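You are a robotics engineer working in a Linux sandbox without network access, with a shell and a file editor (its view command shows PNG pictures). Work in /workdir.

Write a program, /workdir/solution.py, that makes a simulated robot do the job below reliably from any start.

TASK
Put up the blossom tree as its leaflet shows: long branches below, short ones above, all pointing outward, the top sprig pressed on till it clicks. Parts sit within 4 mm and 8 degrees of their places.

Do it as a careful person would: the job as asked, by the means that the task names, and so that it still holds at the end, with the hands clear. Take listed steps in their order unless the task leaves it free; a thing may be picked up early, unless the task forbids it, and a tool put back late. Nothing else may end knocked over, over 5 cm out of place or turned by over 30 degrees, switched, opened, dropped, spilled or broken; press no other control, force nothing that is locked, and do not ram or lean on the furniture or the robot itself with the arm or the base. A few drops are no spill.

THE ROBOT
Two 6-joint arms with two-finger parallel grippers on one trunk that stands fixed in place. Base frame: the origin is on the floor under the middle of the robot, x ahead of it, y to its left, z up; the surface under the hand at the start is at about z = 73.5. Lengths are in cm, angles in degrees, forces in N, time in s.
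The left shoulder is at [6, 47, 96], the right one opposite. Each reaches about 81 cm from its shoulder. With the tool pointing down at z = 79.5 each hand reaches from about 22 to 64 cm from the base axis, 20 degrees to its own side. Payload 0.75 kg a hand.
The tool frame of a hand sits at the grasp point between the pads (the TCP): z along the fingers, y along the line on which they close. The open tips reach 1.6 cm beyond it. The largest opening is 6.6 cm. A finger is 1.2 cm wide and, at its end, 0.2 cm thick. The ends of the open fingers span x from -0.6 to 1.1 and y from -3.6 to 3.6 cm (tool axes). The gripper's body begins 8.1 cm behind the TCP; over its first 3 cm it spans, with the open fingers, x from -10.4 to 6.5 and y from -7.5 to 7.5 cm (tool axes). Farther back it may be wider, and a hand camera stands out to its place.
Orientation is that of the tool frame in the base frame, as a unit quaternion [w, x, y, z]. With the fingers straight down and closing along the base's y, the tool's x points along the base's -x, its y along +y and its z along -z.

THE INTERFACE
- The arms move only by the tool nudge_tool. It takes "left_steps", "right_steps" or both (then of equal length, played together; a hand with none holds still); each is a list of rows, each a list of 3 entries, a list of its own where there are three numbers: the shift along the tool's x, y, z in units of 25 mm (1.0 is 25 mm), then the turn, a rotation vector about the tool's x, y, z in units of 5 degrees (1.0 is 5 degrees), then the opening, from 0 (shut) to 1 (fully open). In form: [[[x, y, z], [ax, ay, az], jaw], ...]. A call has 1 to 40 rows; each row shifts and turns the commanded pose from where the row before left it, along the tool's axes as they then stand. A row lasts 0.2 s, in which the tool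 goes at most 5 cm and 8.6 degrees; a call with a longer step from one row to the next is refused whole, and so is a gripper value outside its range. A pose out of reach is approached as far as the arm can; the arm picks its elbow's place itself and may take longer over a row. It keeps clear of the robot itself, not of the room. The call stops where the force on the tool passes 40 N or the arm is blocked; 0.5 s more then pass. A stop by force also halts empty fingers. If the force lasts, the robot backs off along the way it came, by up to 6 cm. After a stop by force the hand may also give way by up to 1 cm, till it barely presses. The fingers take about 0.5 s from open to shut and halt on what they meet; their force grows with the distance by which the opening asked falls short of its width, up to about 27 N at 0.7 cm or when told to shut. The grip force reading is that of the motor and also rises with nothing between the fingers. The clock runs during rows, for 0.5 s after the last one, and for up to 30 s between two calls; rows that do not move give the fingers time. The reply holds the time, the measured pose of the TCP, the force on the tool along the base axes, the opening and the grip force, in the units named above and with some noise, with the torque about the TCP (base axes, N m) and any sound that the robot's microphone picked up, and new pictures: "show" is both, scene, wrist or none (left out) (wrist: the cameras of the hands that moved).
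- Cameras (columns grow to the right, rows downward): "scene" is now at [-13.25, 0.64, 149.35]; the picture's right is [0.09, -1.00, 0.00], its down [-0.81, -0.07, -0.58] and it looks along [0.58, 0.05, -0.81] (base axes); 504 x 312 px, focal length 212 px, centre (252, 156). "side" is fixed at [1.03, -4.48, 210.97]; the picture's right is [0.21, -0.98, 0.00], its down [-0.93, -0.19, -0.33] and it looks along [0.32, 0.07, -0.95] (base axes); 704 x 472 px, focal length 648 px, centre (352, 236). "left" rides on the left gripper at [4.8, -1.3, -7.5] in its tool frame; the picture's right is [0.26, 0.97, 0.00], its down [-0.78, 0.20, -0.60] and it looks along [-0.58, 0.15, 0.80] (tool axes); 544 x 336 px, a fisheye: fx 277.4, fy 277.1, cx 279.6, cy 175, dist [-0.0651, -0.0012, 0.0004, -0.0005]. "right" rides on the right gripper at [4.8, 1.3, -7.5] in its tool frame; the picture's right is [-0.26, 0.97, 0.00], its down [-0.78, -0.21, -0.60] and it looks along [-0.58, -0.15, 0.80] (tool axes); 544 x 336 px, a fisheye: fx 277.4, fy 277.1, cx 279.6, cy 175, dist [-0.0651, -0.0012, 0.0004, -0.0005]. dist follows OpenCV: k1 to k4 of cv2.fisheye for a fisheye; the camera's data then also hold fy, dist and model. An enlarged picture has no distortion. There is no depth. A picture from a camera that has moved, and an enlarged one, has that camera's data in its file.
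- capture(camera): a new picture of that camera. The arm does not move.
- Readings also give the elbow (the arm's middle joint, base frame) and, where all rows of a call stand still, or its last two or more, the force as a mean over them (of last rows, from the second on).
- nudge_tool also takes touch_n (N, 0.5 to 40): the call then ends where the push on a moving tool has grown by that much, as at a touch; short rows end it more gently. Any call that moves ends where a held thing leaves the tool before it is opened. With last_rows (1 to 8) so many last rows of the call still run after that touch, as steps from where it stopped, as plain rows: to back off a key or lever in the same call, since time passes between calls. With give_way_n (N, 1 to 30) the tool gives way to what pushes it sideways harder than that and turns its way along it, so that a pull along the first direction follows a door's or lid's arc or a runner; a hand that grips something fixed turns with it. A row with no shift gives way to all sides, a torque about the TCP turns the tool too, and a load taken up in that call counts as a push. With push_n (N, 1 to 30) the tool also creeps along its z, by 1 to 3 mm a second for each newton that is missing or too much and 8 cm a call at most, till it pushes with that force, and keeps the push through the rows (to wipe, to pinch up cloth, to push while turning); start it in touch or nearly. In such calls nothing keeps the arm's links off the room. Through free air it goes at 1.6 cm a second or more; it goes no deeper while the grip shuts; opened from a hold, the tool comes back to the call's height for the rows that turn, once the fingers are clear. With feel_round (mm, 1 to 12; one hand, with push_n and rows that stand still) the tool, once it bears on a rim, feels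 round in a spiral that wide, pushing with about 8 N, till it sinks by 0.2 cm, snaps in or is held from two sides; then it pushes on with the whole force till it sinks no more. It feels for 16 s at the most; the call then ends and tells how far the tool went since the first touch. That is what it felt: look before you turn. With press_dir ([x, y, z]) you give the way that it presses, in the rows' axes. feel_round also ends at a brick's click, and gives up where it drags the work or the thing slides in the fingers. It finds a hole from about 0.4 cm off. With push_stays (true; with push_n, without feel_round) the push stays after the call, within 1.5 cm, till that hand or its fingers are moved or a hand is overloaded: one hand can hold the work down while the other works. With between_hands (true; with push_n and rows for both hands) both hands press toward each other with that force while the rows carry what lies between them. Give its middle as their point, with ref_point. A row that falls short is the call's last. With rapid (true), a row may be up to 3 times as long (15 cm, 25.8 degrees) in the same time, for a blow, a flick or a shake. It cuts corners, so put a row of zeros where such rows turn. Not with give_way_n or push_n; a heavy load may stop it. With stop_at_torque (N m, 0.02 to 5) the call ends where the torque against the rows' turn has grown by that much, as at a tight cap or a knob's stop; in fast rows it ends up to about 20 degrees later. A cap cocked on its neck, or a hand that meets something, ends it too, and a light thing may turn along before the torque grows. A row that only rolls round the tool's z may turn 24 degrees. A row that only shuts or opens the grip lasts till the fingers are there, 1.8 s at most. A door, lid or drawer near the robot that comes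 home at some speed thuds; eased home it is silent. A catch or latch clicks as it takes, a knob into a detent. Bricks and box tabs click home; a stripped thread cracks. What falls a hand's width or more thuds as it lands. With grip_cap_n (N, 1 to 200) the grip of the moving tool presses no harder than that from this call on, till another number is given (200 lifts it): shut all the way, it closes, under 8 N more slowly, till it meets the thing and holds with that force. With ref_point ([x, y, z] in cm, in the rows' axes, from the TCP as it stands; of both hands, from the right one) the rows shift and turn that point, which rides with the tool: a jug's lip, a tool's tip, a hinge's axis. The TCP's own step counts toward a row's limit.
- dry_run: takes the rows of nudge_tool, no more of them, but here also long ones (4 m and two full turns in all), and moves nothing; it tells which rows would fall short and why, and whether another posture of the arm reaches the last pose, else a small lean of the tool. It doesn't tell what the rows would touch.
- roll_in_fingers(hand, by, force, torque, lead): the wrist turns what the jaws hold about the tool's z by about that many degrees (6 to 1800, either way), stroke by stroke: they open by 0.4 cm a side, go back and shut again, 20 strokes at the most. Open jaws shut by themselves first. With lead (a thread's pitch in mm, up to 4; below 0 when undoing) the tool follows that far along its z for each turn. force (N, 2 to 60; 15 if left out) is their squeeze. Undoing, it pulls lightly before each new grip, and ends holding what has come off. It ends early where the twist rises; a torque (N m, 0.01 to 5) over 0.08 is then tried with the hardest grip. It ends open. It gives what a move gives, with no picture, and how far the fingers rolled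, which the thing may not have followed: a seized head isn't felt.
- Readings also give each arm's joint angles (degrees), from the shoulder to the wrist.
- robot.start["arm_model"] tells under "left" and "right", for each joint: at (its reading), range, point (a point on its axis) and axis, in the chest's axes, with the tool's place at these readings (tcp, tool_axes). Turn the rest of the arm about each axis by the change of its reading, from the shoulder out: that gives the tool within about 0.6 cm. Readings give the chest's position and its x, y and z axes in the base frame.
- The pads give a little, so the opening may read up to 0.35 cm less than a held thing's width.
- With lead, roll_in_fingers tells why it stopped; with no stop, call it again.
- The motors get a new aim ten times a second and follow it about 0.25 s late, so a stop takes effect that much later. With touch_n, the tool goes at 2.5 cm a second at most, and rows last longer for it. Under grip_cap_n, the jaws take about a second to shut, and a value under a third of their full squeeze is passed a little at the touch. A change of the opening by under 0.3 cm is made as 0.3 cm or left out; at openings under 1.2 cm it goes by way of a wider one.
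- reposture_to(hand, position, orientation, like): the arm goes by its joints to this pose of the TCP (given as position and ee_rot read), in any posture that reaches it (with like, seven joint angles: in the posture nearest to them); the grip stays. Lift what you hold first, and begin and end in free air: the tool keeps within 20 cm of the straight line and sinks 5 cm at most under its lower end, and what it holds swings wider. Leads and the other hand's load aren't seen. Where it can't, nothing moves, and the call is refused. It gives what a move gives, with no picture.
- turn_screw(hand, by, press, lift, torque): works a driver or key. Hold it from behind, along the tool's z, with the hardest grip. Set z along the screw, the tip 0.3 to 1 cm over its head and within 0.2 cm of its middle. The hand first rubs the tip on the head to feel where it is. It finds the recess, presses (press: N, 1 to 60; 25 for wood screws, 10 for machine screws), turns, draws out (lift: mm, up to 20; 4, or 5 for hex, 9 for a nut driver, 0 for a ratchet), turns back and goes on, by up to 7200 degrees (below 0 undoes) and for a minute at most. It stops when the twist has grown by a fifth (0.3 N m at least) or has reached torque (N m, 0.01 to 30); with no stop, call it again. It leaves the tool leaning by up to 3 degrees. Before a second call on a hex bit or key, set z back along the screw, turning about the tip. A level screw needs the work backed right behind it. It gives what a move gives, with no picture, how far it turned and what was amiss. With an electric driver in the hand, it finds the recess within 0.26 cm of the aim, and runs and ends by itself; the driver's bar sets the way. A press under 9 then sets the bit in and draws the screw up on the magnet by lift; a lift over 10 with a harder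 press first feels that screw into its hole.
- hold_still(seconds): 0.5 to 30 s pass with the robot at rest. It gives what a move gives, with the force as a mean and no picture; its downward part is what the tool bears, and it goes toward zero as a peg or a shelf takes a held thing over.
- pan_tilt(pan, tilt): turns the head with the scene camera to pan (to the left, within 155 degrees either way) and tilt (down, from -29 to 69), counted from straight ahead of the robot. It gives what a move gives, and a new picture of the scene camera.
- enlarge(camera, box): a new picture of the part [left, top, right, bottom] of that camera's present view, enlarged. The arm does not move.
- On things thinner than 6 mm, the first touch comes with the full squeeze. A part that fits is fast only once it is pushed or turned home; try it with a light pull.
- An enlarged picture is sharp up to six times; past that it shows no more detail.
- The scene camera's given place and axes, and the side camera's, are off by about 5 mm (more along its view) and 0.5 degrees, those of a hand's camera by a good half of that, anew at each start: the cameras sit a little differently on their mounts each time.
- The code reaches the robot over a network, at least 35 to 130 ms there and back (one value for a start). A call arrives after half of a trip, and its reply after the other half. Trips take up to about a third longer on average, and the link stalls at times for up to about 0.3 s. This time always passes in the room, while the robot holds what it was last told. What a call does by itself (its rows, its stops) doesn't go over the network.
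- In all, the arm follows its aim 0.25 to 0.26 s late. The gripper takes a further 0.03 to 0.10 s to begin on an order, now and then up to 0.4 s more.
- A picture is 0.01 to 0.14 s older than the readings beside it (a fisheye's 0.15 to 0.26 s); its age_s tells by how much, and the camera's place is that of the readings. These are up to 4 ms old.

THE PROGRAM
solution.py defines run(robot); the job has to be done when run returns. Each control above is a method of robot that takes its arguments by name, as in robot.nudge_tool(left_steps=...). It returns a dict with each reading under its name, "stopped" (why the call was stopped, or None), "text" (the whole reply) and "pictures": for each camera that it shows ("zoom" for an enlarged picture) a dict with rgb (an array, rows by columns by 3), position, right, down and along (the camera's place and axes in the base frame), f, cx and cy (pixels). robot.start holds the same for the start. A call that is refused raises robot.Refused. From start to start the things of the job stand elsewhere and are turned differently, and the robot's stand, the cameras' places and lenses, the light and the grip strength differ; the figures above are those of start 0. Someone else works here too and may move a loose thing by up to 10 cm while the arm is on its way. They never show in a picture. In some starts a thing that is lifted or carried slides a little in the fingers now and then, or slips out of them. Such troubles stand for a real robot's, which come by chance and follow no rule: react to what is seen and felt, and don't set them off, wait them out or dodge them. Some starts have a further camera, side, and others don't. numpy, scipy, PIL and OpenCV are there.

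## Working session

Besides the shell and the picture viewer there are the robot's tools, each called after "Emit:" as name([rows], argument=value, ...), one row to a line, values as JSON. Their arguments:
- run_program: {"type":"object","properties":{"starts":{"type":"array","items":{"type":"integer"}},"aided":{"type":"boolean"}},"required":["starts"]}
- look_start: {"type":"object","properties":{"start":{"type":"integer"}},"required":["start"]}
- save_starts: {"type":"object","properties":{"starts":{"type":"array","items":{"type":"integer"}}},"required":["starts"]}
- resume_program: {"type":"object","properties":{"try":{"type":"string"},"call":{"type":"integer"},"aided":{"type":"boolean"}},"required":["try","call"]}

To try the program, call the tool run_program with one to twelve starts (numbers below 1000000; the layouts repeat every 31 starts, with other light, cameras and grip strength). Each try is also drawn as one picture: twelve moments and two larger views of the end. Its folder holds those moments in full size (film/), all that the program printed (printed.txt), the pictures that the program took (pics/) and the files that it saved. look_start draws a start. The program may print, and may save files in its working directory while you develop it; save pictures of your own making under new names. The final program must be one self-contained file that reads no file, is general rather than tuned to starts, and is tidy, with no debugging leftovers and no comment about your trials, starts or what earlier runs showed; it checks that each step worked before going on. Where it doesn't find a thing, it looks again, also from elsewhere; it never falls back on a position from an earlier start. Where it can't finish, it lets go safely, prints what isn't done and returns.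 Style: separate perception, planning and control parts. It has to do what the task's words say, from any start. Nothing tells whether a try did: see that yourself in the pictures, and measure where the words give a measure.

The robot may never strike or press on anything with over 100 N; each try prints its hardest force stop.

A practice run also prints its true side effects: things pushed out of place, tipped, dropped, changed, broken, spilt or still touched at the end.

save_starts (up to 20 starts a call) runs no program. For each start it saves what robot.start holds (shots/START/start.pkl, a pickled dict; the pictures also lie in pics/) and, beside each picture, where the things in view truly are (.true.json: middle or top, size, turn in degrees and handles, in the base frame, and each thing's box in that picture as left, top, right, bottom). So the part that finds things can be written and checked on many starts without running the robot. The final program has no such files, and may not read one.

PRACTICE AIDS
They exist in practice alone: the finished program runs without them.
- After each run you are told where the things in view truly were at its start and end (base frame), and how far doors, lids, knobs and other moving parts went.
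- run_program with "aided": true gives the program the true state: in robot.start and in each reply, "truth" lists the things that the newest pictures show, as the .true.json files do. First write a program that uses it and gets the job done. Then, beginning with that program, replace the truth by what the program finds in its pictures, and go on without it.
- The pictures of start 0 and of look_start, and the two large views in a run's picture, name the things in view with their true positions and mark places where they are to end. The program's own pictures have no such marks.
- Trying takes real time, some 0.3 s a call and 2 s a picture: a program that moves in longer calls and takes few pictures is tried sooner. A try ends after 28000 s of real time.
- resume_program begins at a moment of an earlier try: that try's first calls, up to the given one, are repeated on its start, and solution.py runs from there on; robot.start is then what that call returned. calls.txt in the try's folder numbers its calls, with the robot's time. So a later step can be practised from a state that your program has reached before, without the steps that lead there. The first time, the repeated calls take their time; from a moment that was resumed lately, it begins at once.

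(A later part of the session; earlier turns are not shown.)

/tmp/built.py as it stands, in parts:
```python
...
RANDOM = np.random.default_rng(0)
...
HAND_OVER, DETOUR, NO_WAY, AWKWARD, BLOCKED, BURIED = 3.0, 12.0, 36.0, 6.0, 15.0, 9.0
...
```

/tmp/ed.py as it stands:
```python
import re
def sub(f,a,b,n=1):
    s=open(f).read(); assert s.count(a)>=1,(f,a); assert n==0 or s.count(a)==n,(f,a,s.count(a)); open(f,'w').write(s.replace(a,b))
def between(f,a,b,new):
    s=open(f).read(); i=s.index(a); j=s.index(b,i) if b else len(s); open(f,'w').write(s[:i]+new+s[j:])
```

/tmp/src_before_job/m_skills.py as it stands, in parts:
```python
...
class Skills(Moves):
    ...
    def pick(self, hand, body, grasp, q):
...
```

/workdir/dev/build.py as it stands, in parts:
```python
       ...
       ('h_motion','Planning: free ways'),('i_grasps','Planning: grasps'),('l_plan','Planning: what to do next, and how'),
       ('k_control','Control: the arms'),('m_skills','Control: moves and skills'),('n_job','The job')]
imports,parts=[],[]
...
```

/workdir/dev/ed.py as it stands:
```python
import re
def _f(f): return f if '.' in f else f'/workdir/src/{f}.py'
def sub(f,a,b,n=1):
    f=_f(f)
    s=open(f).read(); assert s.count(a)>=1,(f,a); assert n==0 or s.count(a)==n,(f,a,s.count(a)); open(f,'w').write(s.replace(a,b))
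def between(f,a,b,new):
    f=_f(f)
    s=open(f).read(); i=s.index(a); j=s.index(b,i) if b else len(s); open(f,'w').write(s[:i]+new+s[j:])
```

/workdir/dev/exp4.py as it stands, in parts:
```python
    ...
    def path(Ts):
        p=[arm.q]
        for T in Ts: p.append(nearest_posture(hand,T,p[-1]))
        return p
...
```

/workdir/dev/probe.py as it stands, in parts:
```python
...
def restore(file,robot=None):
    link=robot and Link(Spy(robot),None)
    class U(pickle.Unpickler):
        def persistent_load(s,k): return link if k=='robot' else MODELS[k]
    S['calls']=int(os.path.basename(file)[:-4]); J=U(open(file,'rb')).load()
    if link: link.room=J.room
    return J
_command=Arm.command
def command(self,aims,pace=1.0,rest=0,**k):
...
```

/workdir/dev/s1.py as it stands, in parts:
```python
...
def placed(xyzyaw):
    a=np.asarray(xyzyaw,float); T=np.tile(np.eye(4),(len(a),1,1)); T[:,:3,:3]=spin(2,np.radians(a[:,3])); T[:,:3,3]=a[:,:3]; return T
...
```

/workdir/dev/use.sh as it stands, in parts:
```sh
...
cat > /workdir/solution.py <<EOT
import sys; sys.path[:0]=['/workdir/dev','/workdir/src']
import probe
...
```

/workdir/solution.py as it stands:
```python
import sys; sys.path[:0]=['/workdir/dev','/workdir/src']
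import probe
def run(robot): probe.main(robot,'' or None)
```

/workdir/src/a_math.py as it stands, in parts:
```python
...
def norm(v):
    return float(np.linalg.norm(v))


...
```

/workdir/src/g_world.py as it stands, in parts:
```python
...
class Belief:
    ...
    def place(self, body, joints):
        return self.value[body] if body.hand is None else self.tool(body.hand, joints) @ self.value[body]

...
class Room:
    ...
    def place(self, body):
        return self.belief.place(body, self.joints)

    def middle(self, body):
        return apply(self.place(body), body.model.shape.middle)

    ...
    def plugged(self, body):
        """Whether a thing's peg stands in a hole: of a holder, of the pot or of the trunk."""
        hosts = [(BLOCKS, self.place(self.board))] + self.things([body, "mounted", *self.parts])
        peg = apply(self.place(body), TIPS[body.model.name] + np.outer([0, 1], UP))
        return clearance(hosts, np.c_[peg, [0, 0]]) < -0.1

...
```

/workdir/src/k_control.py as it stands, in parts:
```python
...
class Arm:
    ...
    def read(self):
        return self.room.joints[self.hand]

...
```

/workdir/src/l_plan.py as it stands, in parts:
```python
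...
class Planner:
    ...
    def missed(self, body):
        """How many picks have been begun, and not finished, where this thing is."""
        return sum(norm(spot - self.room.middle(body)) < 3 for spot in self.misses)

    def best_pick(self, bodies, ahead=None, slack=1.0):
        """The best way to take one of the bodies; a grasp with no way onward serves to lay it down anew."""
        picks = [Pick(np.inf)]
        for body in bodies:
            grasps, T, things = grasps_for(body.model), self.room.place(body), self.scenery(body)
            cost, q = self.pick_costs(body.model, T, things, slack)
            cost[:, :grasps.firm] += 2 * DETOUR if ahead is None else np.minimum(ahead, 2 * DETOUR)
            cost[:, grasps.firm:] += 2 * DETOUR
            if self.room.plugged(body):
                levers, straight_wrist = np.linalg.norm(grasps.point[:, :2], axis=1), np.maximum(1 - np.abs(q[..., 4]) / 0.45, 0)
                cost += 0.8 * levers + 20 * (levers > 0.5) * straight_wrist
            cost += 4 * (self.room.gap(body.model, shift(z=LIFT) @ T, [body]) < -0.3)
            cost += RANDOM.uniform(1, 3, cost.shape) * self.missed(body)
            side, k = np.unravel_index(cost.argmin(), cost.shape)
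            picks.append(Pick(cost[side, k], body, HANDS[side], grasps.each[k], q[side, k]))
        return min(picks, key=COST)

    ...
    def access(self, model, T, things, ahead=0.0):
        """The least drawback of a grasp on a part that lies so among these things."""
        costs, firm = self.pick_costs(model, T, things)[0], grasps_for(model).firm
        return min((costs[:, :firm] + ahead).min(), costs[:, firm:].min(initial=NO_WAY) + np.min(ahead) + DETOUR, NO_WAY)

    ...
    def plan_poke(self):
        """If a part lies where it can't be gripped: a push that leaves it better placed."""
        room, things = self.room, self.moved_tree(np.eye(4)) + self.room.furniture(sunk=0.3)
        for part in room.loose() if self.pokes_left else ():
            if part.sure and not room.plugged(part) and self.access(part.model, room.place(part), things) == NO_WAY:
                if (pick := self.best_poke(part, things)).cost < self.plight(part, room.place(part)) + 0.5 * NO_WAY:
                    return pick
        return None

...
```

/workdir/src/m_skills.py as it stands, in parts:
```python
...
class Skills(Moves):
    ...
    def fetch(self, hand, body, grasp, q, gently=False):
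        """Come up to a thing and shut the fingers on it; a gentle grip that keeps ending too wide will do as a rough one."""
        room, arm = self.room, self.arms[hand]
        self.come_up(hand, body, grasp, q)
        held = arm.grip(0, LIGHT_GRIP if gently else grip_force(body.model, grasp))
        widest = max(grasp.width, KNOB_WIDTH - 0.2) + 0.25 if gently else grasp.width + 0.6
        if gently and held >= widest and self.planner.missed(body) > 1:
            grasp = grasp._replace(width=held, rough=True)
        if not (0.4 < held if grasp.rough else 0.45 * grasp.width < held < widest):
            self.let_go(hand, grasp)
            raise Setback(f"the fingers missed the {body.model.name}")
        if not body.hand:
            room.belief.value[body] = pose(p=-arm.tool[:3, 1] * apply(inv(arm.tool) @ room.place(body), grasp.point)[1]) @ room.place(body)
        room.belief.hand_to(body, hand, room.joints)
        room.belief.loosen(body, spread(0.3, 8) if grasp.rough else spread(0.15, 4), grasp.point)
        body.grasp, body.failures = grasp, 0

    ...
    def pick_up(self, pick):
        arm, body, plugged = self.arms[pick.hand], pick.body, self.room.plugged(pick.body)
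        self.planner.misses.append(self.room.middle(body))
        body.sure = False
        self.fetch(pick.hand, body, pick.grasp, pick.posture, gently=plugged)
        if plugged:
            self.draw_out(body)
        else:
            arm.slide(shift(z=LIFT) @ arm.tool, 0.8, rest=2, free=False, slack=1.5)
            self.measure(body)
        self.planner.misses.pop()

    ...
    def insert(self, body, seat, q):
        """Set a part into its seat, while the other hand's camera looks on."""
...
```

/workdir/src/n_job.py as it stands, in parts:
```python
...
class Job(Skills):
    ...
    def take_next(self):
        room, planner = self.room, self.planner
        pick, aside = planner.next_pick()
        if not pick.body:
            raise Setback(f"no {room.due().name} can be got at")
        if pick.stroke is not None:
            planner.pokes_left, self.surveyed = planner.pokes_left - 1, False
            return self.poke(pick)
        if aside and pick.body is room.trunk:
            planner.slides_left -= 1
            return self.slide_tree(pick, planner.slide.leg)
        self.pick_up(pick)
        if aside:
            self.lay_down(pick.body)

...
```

```bash
cd /workdir; cat src/k_control.py; sed -n 160,289p src/g_world.py
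```

```text
import re
from j_eyes import *
from i_grasps import *

# A joint rests off its command by a sag, and by a friction band against its last move; both grow with its load.
SAG, SAG_SLOPE = np.radians([0, -0.12, 0, 0, 0, 0]), np.radians([0, -0.85, -0.95, -5.8, -3.5, 0])
BAND, BAND_SLOPE = np.radians([0.23, 0.18, 0.2, 0.09, 0.07, 0.15]), np.radians([0, 0.37, 0.35, 0.8, 0.7, 0])
CARRIED = np.array([[1.2, 1, 1], [1.2, 1, 1], [0, 1, 1], [0, 0, 1], [0, 0, 1], [0, 0, 1]])
STICK = np.radians([0.1, 0.25, 0.3, 0.45, 0.45, 0.3])
STIFFNESS = np.array([60.0, 250.0, 200.0, 25.0, 40.0, 12.0]) * 100
MOST_EXTRA, OVERTRAVEL = np.radians(1.2), np.radians([2, 2, 5, 2, 2, 2])
FULL_GRIP, LIGHT_GRIP = 200, 12


class Link:
    """The robot's controls; it listens for the sprig's catch, and turns a refusal into a setback."""

    def __init__(self, robot, room):
        self.robot, self.room, self.start = robot, room, robot.start

    def __getattr__(self, control):
        def call(**arguments):
            try:
                reply = getattr(self.robot, control)(**arguments)
            except self.robot.Refused as refusal:
                raise Setback(f"{control} was refused: {refusal}") from None
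            for sound in re.findall(r"snap|pop", " ".join(re.findall(r"^heard.*", reply["text"], re.MULTILINE))):
                self.room.clicked = sound == "snap"
            return reply
        return call


def lag(hand, q):
    """The sag and the friction band of each joint."""
    T, axes, points = chain(hand, q)
    masses = np.stack([points[2], points[3], apply(T, [-1, 0, -12])])
    load = -(np.cross(axes[:, None], masses - points[:, None])[..., 2] * CARRIED).sum(1) / 100
    return SAG + SAG_SLOPE * load, BAND + BAND_SLOPE * np.abs(load)


class Arm:
    """Drives one arm in joint space, allowing for the sag and friction of its soft joints."""

    def __init__(self, robot, room, hand):
        self.robot, self.room, self.hand = robot, room, hand
        self.take(robot.start)
        self.asked, self.extra, self.aim, self.adrift = FULL_OPENING, np.zeros(6), self.read, True

    def take(self, reply):
        """Keep a reply's readings; the joint readings are refined by the finer reading of the position."""
        for hand in HANDS:
            q = np.radians(np.delete(reply[hand + "_joint angles"], 2))
            tcp = forward(hand, q)[:3, 3]
            J = jacobian(hand, q, tcp)[:3]
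            self.room.joints[hand] = q + J.T @ np.linalg.solve(J @ J.T + 400 * np.eye(3), reply[hand + "_position"] - tcp)
            self.room.openings[hand] = reply[hand + "_grip_width"]

    @property
    def read(self):
        return self.room.joints[self.hand]

    @property
    def q(self):
        return self.room.posture(self.hand)

    @property
    def tool(self):
        return self.room.tool(self.hand)

    def rows(self, aims, pace):
        """Rows of the robot's steps that lead the command through these joint angles."""
        rows, last = [], self.aim
        for aim in aims:
            count = 1 + int(np.abs(aim - last).max() / np.radians(11 * pace))
            while True:
                T = forward(self.hand, np.linspace(last, aim, count + 1))
                step = inv(T[:-1]) @ T[1:]
                turns = np.degrees(rotvec(step[:, :3, :3]))
                excess = max(np.linalg.norm(step[:, :3, 3], axis=1).max() / 4.0, np.linalg.norm(turns, axis=1).max() / 8.4) / pace
                if excess <= 1:
                    break
                count = max(count + 1, int(count * excess))
            rows += [[(s[:3, 3] / 2.5).tolist(), (w / 5).tolist(), self.asked / FULL_OPENING] for s, w in zip(step, turns)]
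            last = aim
        return rows

    def command(self, aims, pace=1.0, rest=0, **options):
        rows = self.rows(list(aims) + [aims[-1]] * rest, pace)
        for first in range(0, len(rows), 40):
            self.adrift, adrift = True, self.adrift
            reply = self.robot.nudge_tool(**{self.hand + "_steps": rows[first:first + 40]}, **options)
            self.take(reply)
            if reply["stopped"]:
                self.aim, self.extra = self.read + lag(self.hand, self.read)[0], np.zeros(6)
                raise Setback(f"the {self.hand} arm stopped: {reply['stopped']}")
            self.adrift = adrift
        self.aim = np.array(aims[-1])

    def learn(self, extra, gain):
        """Correct the model of the joints' lag; too large a correction means that the command has drifted."""
        self.extra = np.clip(self.extra + gain * np.clip(extra - self.extra, -MOST_EXTRA, MOST_EXTRA), -MOST_EXTRA, MOST_EXTRA)
        self.adrift = self.adrift or np.abs(extra).max() > 1.5 * MOST_EXTRA

    def follow(self, path, pace=1.0, rest=1, corners=False, free=True, force=None):
        """Go through joint waypoints, the first being where the arm is; a force (point, vector) is led in on the way."""
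        path, before = np.array(path) - self.room.belief.value["joints", self.hand], self.read
        count, self.extra = len(path) - 1, self.extra * (not corners)
        ahead = path[np.minimum(np.arange(count) + (1 if corners else 3), count)] - path[:-1]
        ahead[-1] = path[-1] - path[max(count - (1 if corners else 3), 0)]
        sense = np.clip(ahead / np.radians(0.06), -1, 1)
        sag, band = np.swapaxes([lag(self.hand, q) for q in path[1:]], 0, 1)
        aims = path[1:] + sag + sense * band + self.extra
        if force is not None:
            aims += np.linspace(0, 1, count + 1)[1:, None] * (force[1] @ jacobian(self.hand, self.q, force[0])[:3]) / STIFFNESS
        self.command(np.repeat(aims, 2, 0)[:-1] if corners else aims, pace, rest)
        if free:
            sag, band = lag(self.hand, self.read)
            sliding = (self.read - before) * np.trunc(sense[-1]) > np.radians(0.08)
            self.learn(np.where(sliding, self.aim - self.read - sag - sense[-1] * band, self.extra), 0.4 if corners else 0.7)

    def glide(self, path, goal, slack, **options):
        """Go through close joint waypoints that lead to a goal; the tool has to end within `slack` of it."""
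        path = np.clip(path, np.minimum(JOINT_LOW - OVERTRAVEL, self.q), np.maximum(JOINT_HIGH + OVERTRAVEL, self.q))
        if apart(forward(self.hand, path[-1]), goal)[0] > 0.3 * slack or np.abs(np.diff(path, axis=0)).max() > 0.3:
            raise Setback(f"the {self.hand} arm can't reach that far")
        self.follow(path, **options)
        if apart(self.tool, goal)[0] > slack:
            raise Setback(f"the {self.hand} hand was held up on its way")

    def slide(self, goal, step=0.6, slack=1.0, **options):
        """Move the tool in a straight line."""
        self.glide(line(self.hand, self.q, goal, step), goal, slack, **options)

    def relax(self, force=None):
        """Stop pressing or pulling on what the hand holds, but for this force."""
        self.follow([self.q, self.q], rest=2, free=False, force=force)

    def settle(self, goal, away, point, tolerance):
        """Bring a point of the tool to where the goal has it: come up anew from the side `away`, allowing for the last miss."""
        target = nearest_posture(self.hand, goal, self.q)
        back = nearest_posture(self.hand, pose(p=0.3 * away) @ goal, target) - target
        target = target - self.room.belief.value["joints", self.hand]
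        sense, (sag, band) = np.where(back < 0, 1, -1), lag(self.hand, target)
        wind = back - 2.2 * sense * (band + STICK)
        for _ in range(4):
            far, angle = apart(self.tool, goal, point)
            if far < tolerance and angle < 10 * tolerance:
                break
            self.command(target + sag + sense * band + self.extra + np.outer([1, 1, 0.64, 0.32, 0], wind), rest=1)
            self.learn(self.extra + target - self.read, 0.7)

    def grip(self, opening, force=FULL_GRIP, rest=2):
        self.asked = min(opening, FULL_OPENING)
        self.command([self.aim], rest=rest + 5 * (force < FULL_GRIP), grip_cap_n=force)
        return self.room.openings[self.hand]

    def anchor(self):
        """Make the robot's command agree with ours again, where the arm is; only in free air."""
        self.aim, self.extra = self.read + lag(self.hand, self.read)[0], np.zeros(6)
        T, angles = forward(self.hand, self.aim), np.degrees(self.aim).tolist()
        quaternion = np.roll(Rotation.from_matrix(T[:3, :3]).as_quat(), 1)
        self.adrift = False
        with suppress(Setback):
            self.take(self.robot.reposture_to(hand=self.hand, position=T[:3, 3].tolist(), orientation=quaternion.tolist(),
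                                              like=angles[:2] + [0.0] + angles[2:]))
            new.drop(view)
        return new, np.array(lengths)


class Room:
    """All that is known: the belief, the things, how far the tree is built, and the arms' latest readings."""

    def __init__(self):
        self.belief, self.joints, self.openings = Belief(), {}, {}
        self.board, self.pot, self.trunk = Body(BOARD), Body(POT), Body(TRUNK)
        self.parts, self.mounted, self.planted, self.clicked = [], {}, False, False

    def known(self, body):
        return body in self.belief.value

    def place(self, body):
        return self.belief.place(body, self.joints)

    def middle(self, body):
        return apply(self.place(body), body.model.shape.middle)

    def posture(self, hand):
        return self.joints[hand] + self.belief.value["joints", hand]

    def tool(self, hand):
        return forward(hand, self.posture(hand))

    def load(self, hand):
        return next((body for body in [self.trunk] + self.parts if body.hand == hand), None)

    def held(self):
        return self.load("left") or self.load("right")

    def loose(self):
        return [part for part in self.parts if part.hand is None and not self.lodging(part)]

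    def host(self, model):
        return self.pot if model is TRUNK else self.trunk

    def due(self):
        """The kind of part that the leaflet asks for next; None once the tree stands."""
        return next((model for index, (model, _) in enumerate(PLACES) if index not in self.mounted), None) if self.planted else TRUNK

    def missing(self):
        """The kinds of which fewer have been made out than the tree needs."""
        wanted = [model for index, (model, _) in enumerate(PLACES) if index not in self.mounted]
        lacking = {model for model in wanted if sum(part.sure and part.model is model for part in self.parts) < wanted.count(model)}
        return lacking | {body.model for body in (self.pot, self.trunk) if not self.known(body)}

    def free_seats(self, model):
        """The seats, by number, that are open to this kind of part, in its host's frame."""
        if model is TRUNK:
            return {} if self.planted else dict(enumerate(TRUNK_SEATS))
        return {index: seat for index, (kind, seat) in enumerate(PLACES) if self.planted and kind is model and index not in self.mounted}

    def lodging(self, body):
        """The free seat in or just over which a thing has been let go, if any."""
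        host = self.host(body.model)
        if body.hand is None and self.known(body) and self.known(host):
            T = inv(self.place(host)) @ self.place(body)
            for index, seat in self.free_seats(body.model).items():
                seat = seat @ turn(2, yaw_of(T) * (body.model is SPRIG))
                offset = apply(inv(seat), T[:3, 3])
                if norm(offset[:2]) < 0.7 and -1 < offset[2] < DEPTH[body.model.name] + 2 and apart(T, seat)[1] < 15:
                    return Lodging(index, seat, offset[2])
        return None

    def book(self):
        """Count the things as done that are known to be home in their seats."""
        for body in [self.trunk] + [part for part in self.parts if part.sure]:
            at = self.lodging(body)
            if at and at.height < HOME and body is self.trunk:
                self.planted = True
            elif at and at.height < HOME and (self.clicked or body.model is not SPRIG):
                self.mounted[at.index] = at.seat
                self.forget(body)

    def doubt(self, index):
        """Take a mounted part for one that has yet to be seen in its seat."""
        seat = self.mounted.pop(index)
        return self.add(PLACES[index][0], self.place(self.trunk) @ seat, IN_SEAT)

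    def plugged(self, body):
        """Whether a thing's peg stands in a hole: of a holder, of the pot or of the trunk."""
        hosts = [(BLOCKS, self.place(self.board))] + self.things([body, "mounted", *self.parts])
        peg = apply(self.place(body), TIPS[body.model.name] + np.outer([0, 1], UP))
        return clearance(hosts, np.c_[peg, [0, 0]]) < -0.1

    def add(self, model, T, sigma):
        self.parts.append(Body(model))
        self.belief.put(self.parts[-1], T, sigma)
        return self.parts[-1]

    def forget(self, body):
        if self.known(body):
            self.belief.drop(body)
        body.hand, body.sure, self.parts = None, False, [part for part in self.parts if part is not body]

    def things(self, without=(), joints=None):
        """Shapes and poses of the kit."""
        bodies = [body for body in [self.pot, self.trunk] + self.parts if self.known(body) and body not in without]
        things = [(body.model.shape, self.belief.place(body, joints or self.joints)) for body in bodies]
        if self.known(self.trunk) and "mounted" not in without:
            things += [(PLACES[index][0].shape, self.place(self.trunk) @ seat) for index, seat in self.mounted.items()]
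        return things

    def furniture(self, sunk=0.0):
        board = self.place(self.board)
        return [(BOARD.shape, board @ shift(z=-sunk)), (TABLE, board @ shift(z=-sunk)), (BLOCKS, board), (LEAFLET, board), (ROBOT, np.eye(4))]

    def limbs(self, hands=HANDS, joints=None, openings=None):
        """Shapes and poses of the hands and the arms, as they are or as they were at these readings."""
        postures = {hand: (joints or self.joints)[hand] + self.belief.value["joints", hand] for hand in hands}
        return ([(gripper((openings or self.openings)[hand]), forward(hand, q)) for hand, q in postures.items()]
                + [(arm_shape(hand, q), np.eye(4)) for hand, q in postures.items()])

    def obstacles(self, hand, without=()):
        return self.things([self.load(hand), *without]) + self.furniture() + self.limbs([OTHER[hand]])

    def gap(self, model, T, without=()):
        """How far a part that lies so stays from the rest of the kit."""
        return clearance(self.things(without), carry(T, model.shape.balls))

    def floor_gap(self, model, T):
        """Height of the lowest point over the pot, the board or the table, for each pose of a stack."""
        balls = carry(inv(self.place(self.board)) @ T, model.shape.balls)
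        floor = np.where((np.abs(balls[..., :2]) < BOARD_HALF).all(-1), 0, TABLE_TOP - BOARD_TOP)
        if model is not POT and self.known(self.pot):
            floor[(np.abs(apply(inv(self.place(self.pot)) @ T, model.shape.balls[:, :3])[..., :2]) < 5).all(-1)] = MOSS_TOP
        return (balls[..., 2] - balls[..., 3] - floor).min(-1)
```

```bash
cd /workdir; cat > /tmp/e.py <<'EOF'
import sys; sys.path.insert(0,'/workdir/dev')
from ed import *
sub('l_plan','''        """How many picks have been begun, and not finished, where this thing is."""
        return sum(norm(spot - self.room.middle(body)) < 3 for spot in self.misses)
''','''        """The grasp sites of the picks that have been begun, and not finished, where this thing is."""
        return [site for spot, site in self.misses if norm(spot - self.room.middle(body)) < 3]
''')
sub('l_plan','''            cost += RANDOM.uniform(1, 3, cost.shape) * self.missed(body)
''','''            missed = self.missed(body)
            cost += RANDOM.uniform(1, 3, cost.shape) * len(missed) + DETOUR * np.maximum((grasps.site[:, None] == missed).sum(1) - 1, 0)
''')
sub('l_plan','''        """If a part lies where it can't be gripped: a push that leaves it better placed."""''','''        """If a part lies where it can't be gripped, or keeps being missed: a push that leaves it better placed."""''')
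sub('l_plan','''            if part.sure and not room.plugged(part) and self.access(part.model, room.place(part), things) == NO_WAY:
''','''            if part.sure and not room.plugged(part) and (len(self.missed(part)) > 3 or self.access(part.model, room.place(part), things) == NO_WAY):
''')
sub('m_skills','self.planner.missed(body) > 1','len(self.planner.missed(body)) > 1')
sub('m_skills','self.planner.misses.append(self.room.middle(body))','self.planner.misses.append((self.room.middle(body), pick.grasp.site))')
sub('n_job','planner.pokes_left, self.surveyed = planner.pokes_left - 1, False','planner.pokes_left, planner.misses, self.surveyed = planner.pokes_left - 1, [], False')
EOF
dev/py /tmp/e.py; dev/py -c "
import numpy as np
print((np.array([0,1,2])[:,None]==[]).sum(1), (np.array([0,1,2])[:,None]==[1,1]).sum(1))"; dev/py dev/build.py; dev/py dev/lint.py; cat dev/use.sh; wc solution.py; awk '{ if (length($0)>150) c++ } END {print c}' solution.py
```

```text
[0 0 0] [0 2 0]
/workdir/solution.py 2888 lines
/tmp/built.py 2888 lines
unknown attributes {'SIDES'} longest line 154
#!/bin/bash
# solution.py := instrumented development version; optional checkpoint to resume from
cat > /workdir/solution.py <<EOT
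import sys; sys.path[:0]=['/workdir/dev','/workdir/src']
import probe
def run(robot): probe.main(robot,'$1' or None)
EOT
  2888  18321 155598 solution.py
5
```

```bash
cd /workdir; cp solution.py backup/solution_037.py; dev/use.sh /workdir/runs/036_start162/ck/488.pkl; cat solution.py
```

```text
import sys; sys.path[:0]=['/workdir/dev','/workdir/src']
import probe
def run(robot): probe.main(robot,'/workdir/runs/036_start162/ck/488.pkl' or None)
```

Emit:
resume_program(try="036_start162", call=488)

```text
start 162: the program ran to its end; ended at 851 s after 12 calls; force stops 0; side effects: none; picture: runs/037_start162/film.png
truly, at the start (base frame, cm): blue glazed pot middle [49.3, 2.2, 77.1], turned -176.0 degrees; tree trunk middle [32.5, 2.5, 82.7], turned 138.0 degrees; long branch middle [32.0, 17.6, 78.8], turned 87.0 degrees; long branch middle [41.2, 17.0, 78.8], turned 87.0 degrees; long branch middle [50.4, 16.5, 78.8], turned 87.0 degrees; long branch middle [59.6, 15.9, 78.8], turned 87.0 degrees; short branch middle [28.9, -21.7, 77.2], turned 84.0 degrees; short branch middle [36.0, -16.8, 76.0], turned 44.0 degrees; short branch middle [46.6, -35.5, 75.5], turned -69.0 degrees; top sprig middle [50.5, -9.6, 75.5], turned -3.0 degrees; blossom tree work board middle [56.3, -3.8, 75.4], turned -93.0 degrees
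truly, at the end (base frame, cm): blue glazed pot middle [49.3, 2.2, 77.1], turned -176.0 degrees; tree trunk middle [49.3, 2.2, 85.0], turned 92.0 degrees; long branch middle [41.6, 9.2, 87.2], turned 137.0 degrees; long branch middle [42.2, -5.5, 86.4], turned -133.0 degrees; long branch middle [57.0, -4.8, 87.4], turned -43.0 degrees; long branch middle [56.3, 9.9, 86.6], turned 47.0 degrees; short branch middle [54.9, 0.2, 91.9], turned -18.0 degrees; short branch middle [37.2, -16.4, 76.0], turned 46.0 degrees; short branch middle [43.6, 0.2, 92.3], turned -158.0 degrees; top sprig middle [50.5, -9.6, 75.5], turned -3.0 degrees
ValueError('too many values to unpack (expected 2)')
off 0.00/0.0 0.00/0.0 0.00/0.0 0.00/0.0 0.00/0.0 0.00/0.0 cpu 7 wall 14
```

```bash
cd /workdir; python3 - <<'EOF'
s=open('dev/probe.py').read()
s=s.replace("    if link: link.room=J.room\n","    if link: link.room=J.room\n    J.planner.misses=[m for m in J.planner.misses if isinstance(m,tuple)]\n")
open('dev/probe.py','w').write(s)
EOF
```

```text
(no output)
```

Emit:
resume_program(try="036_start162", call=488)

```text
start 162: the program ran to its end; ended at 1086 s after 165 calls; force stops 0; side effects: none; picture: runs/038_start162/film.png
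truly, at the start (base frame, cm): blue glazed pot middle [49.3, 2.2, 77.1], turned -176.0 degrees; tree trunk middle [32.5, 2.5, 82.7], turned 138.0 degrees; long branch middle [32.0, 17.6, 78.8], turned 87.0 degrees; long branch middle [41.2, 17.0, 78.8], turned 87.0 degrees; long branch middle [50.4, 16.5, 78.8], turned 87.0 degrees; long branch middle [59.6, 15.9, 78.8], turned 87.0 degrees; short branch middle [28.9, -21.7, 77.2], turned 84.0 degrees; short branch middle [36.0, -16.8, 76.0], turned 44.0 degrees; short branch middle [46.6, -35.5, 75.5], turned -69.0 degrees; top sprig middle [50.5, -9.6, 75.5], turned -3.0 degrees; blossom tree work board middle [56.3, -3.8, 75.4], turned -93.0 degrees
truly, at the end (base frame, cm): blue glazed pot middle [49.1, -1.3, 77.1], turned -160.0 degrees; tree trunk middle [49.1, -1.3, 85.0], turned 109.0 degrees; long branch middle [39.7, 3.2, 87.2], turned 154.0 degrees; long branch middle [44.6, -10.7, 86.4], turned -116.0 degrees; long branch middle [58.6, -5.7, 87.4], turned -26.0 degrees; long branch middle [53.6, 8.1, 86.6], turned 64.0 degrees; short branch middle [55.1, -1.6, 91.9], turned -1.0 degrees; short branch middle [47.4, 4.4, 91.5], turned 109.0 degrees; short branch middle [44.4, -4.9, 92.3], turned -141.0 degrees; top sprig middle [48.9, -1.4, 95.8], turned -161.0 degrees
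Setback: the tree is not where it was slid to.
DONE
off 0.00/0.0 0.00/0.0 0.00/0.0 0.00/0.0 0.00/0.0 0.00/0.0 0.00/0.0 0.00/0.0 cpu 28 wall 330
```

```bash
cd /workdir; cut -c1-200 runs/038_start162/log.txt | head -70; ls runs/038_start162/dump runs/038_start162/ov | head -50
```

```text
[488 0s] stand_clear
[488 0s]  retreat left
[488 0s]  retreat right
[488 0s]  park right
[489 846s]  park left
[490 849s] survey
[500 850s]  obs s:po 77/87 -> pot 0.04cm 0.1d 
[500 850s]  obs s:tr 64/93 -> trunk 0.06cm 0.1d 
[500 850s]  parts  sure 2 of 2
[500 850s] ---- step short cpu 2
[500 850s] pick_up sprig right site0 cost 25.6
[502 860s]  obs r:sp 10/11 -> sprig 0.06cm 0.5d 
[504 864s]  settle 0.28 0.7d -> 0.13 0.7d in 1
[505 866s]  slide come_up [ 0.02  0.03 -0.  ] 0.2d F [-7.8, -4.9, 2.3]
[506 869s]  shut right 1.71 9.6
[507 870s]  measure sprig
[509 870s]   obs r:sp 4/8 s:sp 0/0 -> sprig 0.06cm 3.5d 
[509 870s] lay_down sprig
[513 884s]  obs r:sp 6/8 s:sp 0/0 -> sprig 0.04cm 2.6d 
[516 889s] ---- step short cpu 8
[516 889s] inspect sprig
[520 894s]  parts sp[ 57 -25]/92 sure 2 of 2
[520 894s] slide_tree trunk left site0 cost 19.3 
[522 904s]  obs l:tr 66/83 -> trunk 0.05cm 0.1d 
[523 906s]  settle 0.16 0.2d -> 0.16 0.2d in 0
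[524 908s]  slide come_up [ 0.04 -0.04 -0.06] 0.2d F [-7.6, 6.1, 1.5]
[525 909s]  shut left 2.08 31.8
[526 913s]  slide slide_tree [-0.05 -0.55 -0.26] 0.4d F [1.6, 1.7, -1.1]
[527 914s]  slide slide_tree [-0.07 -0.92 -0.33] 0.9d F [-6.5, 10.2, 3.5]
[532 918s]  obs l:tr 55/79 s:tr 69/102 l:po 34/56 s:po 36/75 -> trunk 0.81cm 3.3d  pot LOST
[532 918s]  obs l:tr 29/76 s:tr 32/105 l:po 35/56 s:po 24/72 -> trunk LOST pot LOST
[532 918s]  SETBACK the tree is not where it was slid to
[532 918s] stand_clear
[532 918s]  retreat left
[532 918s]  retreat right
[532 918s]  park right
[533 923s]  park left
[534 928s] survey
[544 929s]  obs s:po 81/93 -> pot 0.77cm 4.6d 
[544 929s]  obs s:tr 69/101 -> trunk 0.46cm 1.9d 
[544 929s]  parts  sure 2 of 2
[544 929s] ---- step short cpu 16
[544 929s] seats [0.]
[544 929s] pick_up short right site-1R cost 30.3
[546 938s]  obs r:sh 12/18 -> short 0.06cm 0.3d 
[548 941s]  settle 0.29 0.3d -> 0.12 0.2d in 1
[549 943s]  slide come_up [-0.01 -0.06 -0.13] 0.0d F [1.3, 1.5, 1.7]
[550 946s]  shut right 4.5 9.8
[551 948s]  measure short
[553 948s]   obs r:sh 15/16 s:sh 10/13 -> short 0.16cm 3.1d 
[553 948s] ---- step short cpu 19
[553 948s] seats [0.]
[553 948s] takes 8.4
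[553 948s] hand_over short site1 [ 63  29  96 -34  39 123] [ 67  33 124  34 -51 -26]
[558 966s]  obs l:sh 13/17 r:sh 17/18 -> short 0.11cm 0.7d 
[560 970s]  settle 0.20 0.4d -> 0.07 0.4d in 1
[561 971s]  slide come_up [-0.06 -0.06 -0.12] 0.4d F [-2.7, 5.2, 2.8]
[562 972s]  shut left 0.68 31.9
[567 976s]  obs r:sh 13/14 l:sh 3/5 s:sh 13/13 -> short 0.07cm 0.9d 
[567 976s] ---- step short cpu 19
[567 976s] seats [0.]
[567 976s] takes 6.3
[567 976s] hand_over short site2 [ 75  51  81  60 -67 -81] [ 34  23  79  28  82 -49]
[567 976s]  park right
[572 987s]  obs r:sh 10/10 l:sh 4/4 -> short 0.13cm 0.4d 
[574 990s]  settle 0.23 0.3d -> 0.11 0.1d in 1
[575 992s]  slide come_up [ 0.02 -0.04  0.01] 0.2d F [1.0, -0.7, 2.6]
[576 994s]  shut right 0.9 32.2
[581 997s]  obs l:sh 13/18 r:sh 4/4 s:sh 13/14 -> short 0.07cm 0.7d 
[581 997s] ---- step short cpu 20
runs/038_start162/dump:
0500_parts.pkl
0520_parts.pkl
0532_lost.pkl
0544_parts.pkl
0653_parts.pkl

runs/038_start162/ov:
0500_parts.jpg
0500_pot.jpg
0500_trunk.jpg
0502_sprig.jpg
0509_sprig.jpg
0513_sprig.jpg
0520_parts.jpg
0522_trunk.jpg
0532_trunk_pot.jpg
0544_parts.jpg
0544_pot.jpg
0544_trunk.jpg
0546_short.jpg
0553_short.jpg
0558_short.jpg
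0567_short.jpg
0572_short.jpg
0581_short.jpg
0587_short_trunk.jpg
0591_short_trunk.jpg
0600_short_trunk.jpg
0606_short.jpg
0606_trunk.jpg
0609_sprig.jpg
0615_sprig.jpg
0620_sprig_trunk.jpg
0624_sprig_trunk.jpg
0633_sprig_trunk.jpg
0641_sprig.jpg
0641_trunk.jpg
0653_parts.jpg
0653_pot.jpg
0653_trunk.jpg
```

```bash
cd /workdir; cp -r src backup/src_v9; dev/use.sh
```

```text
(no output)
```

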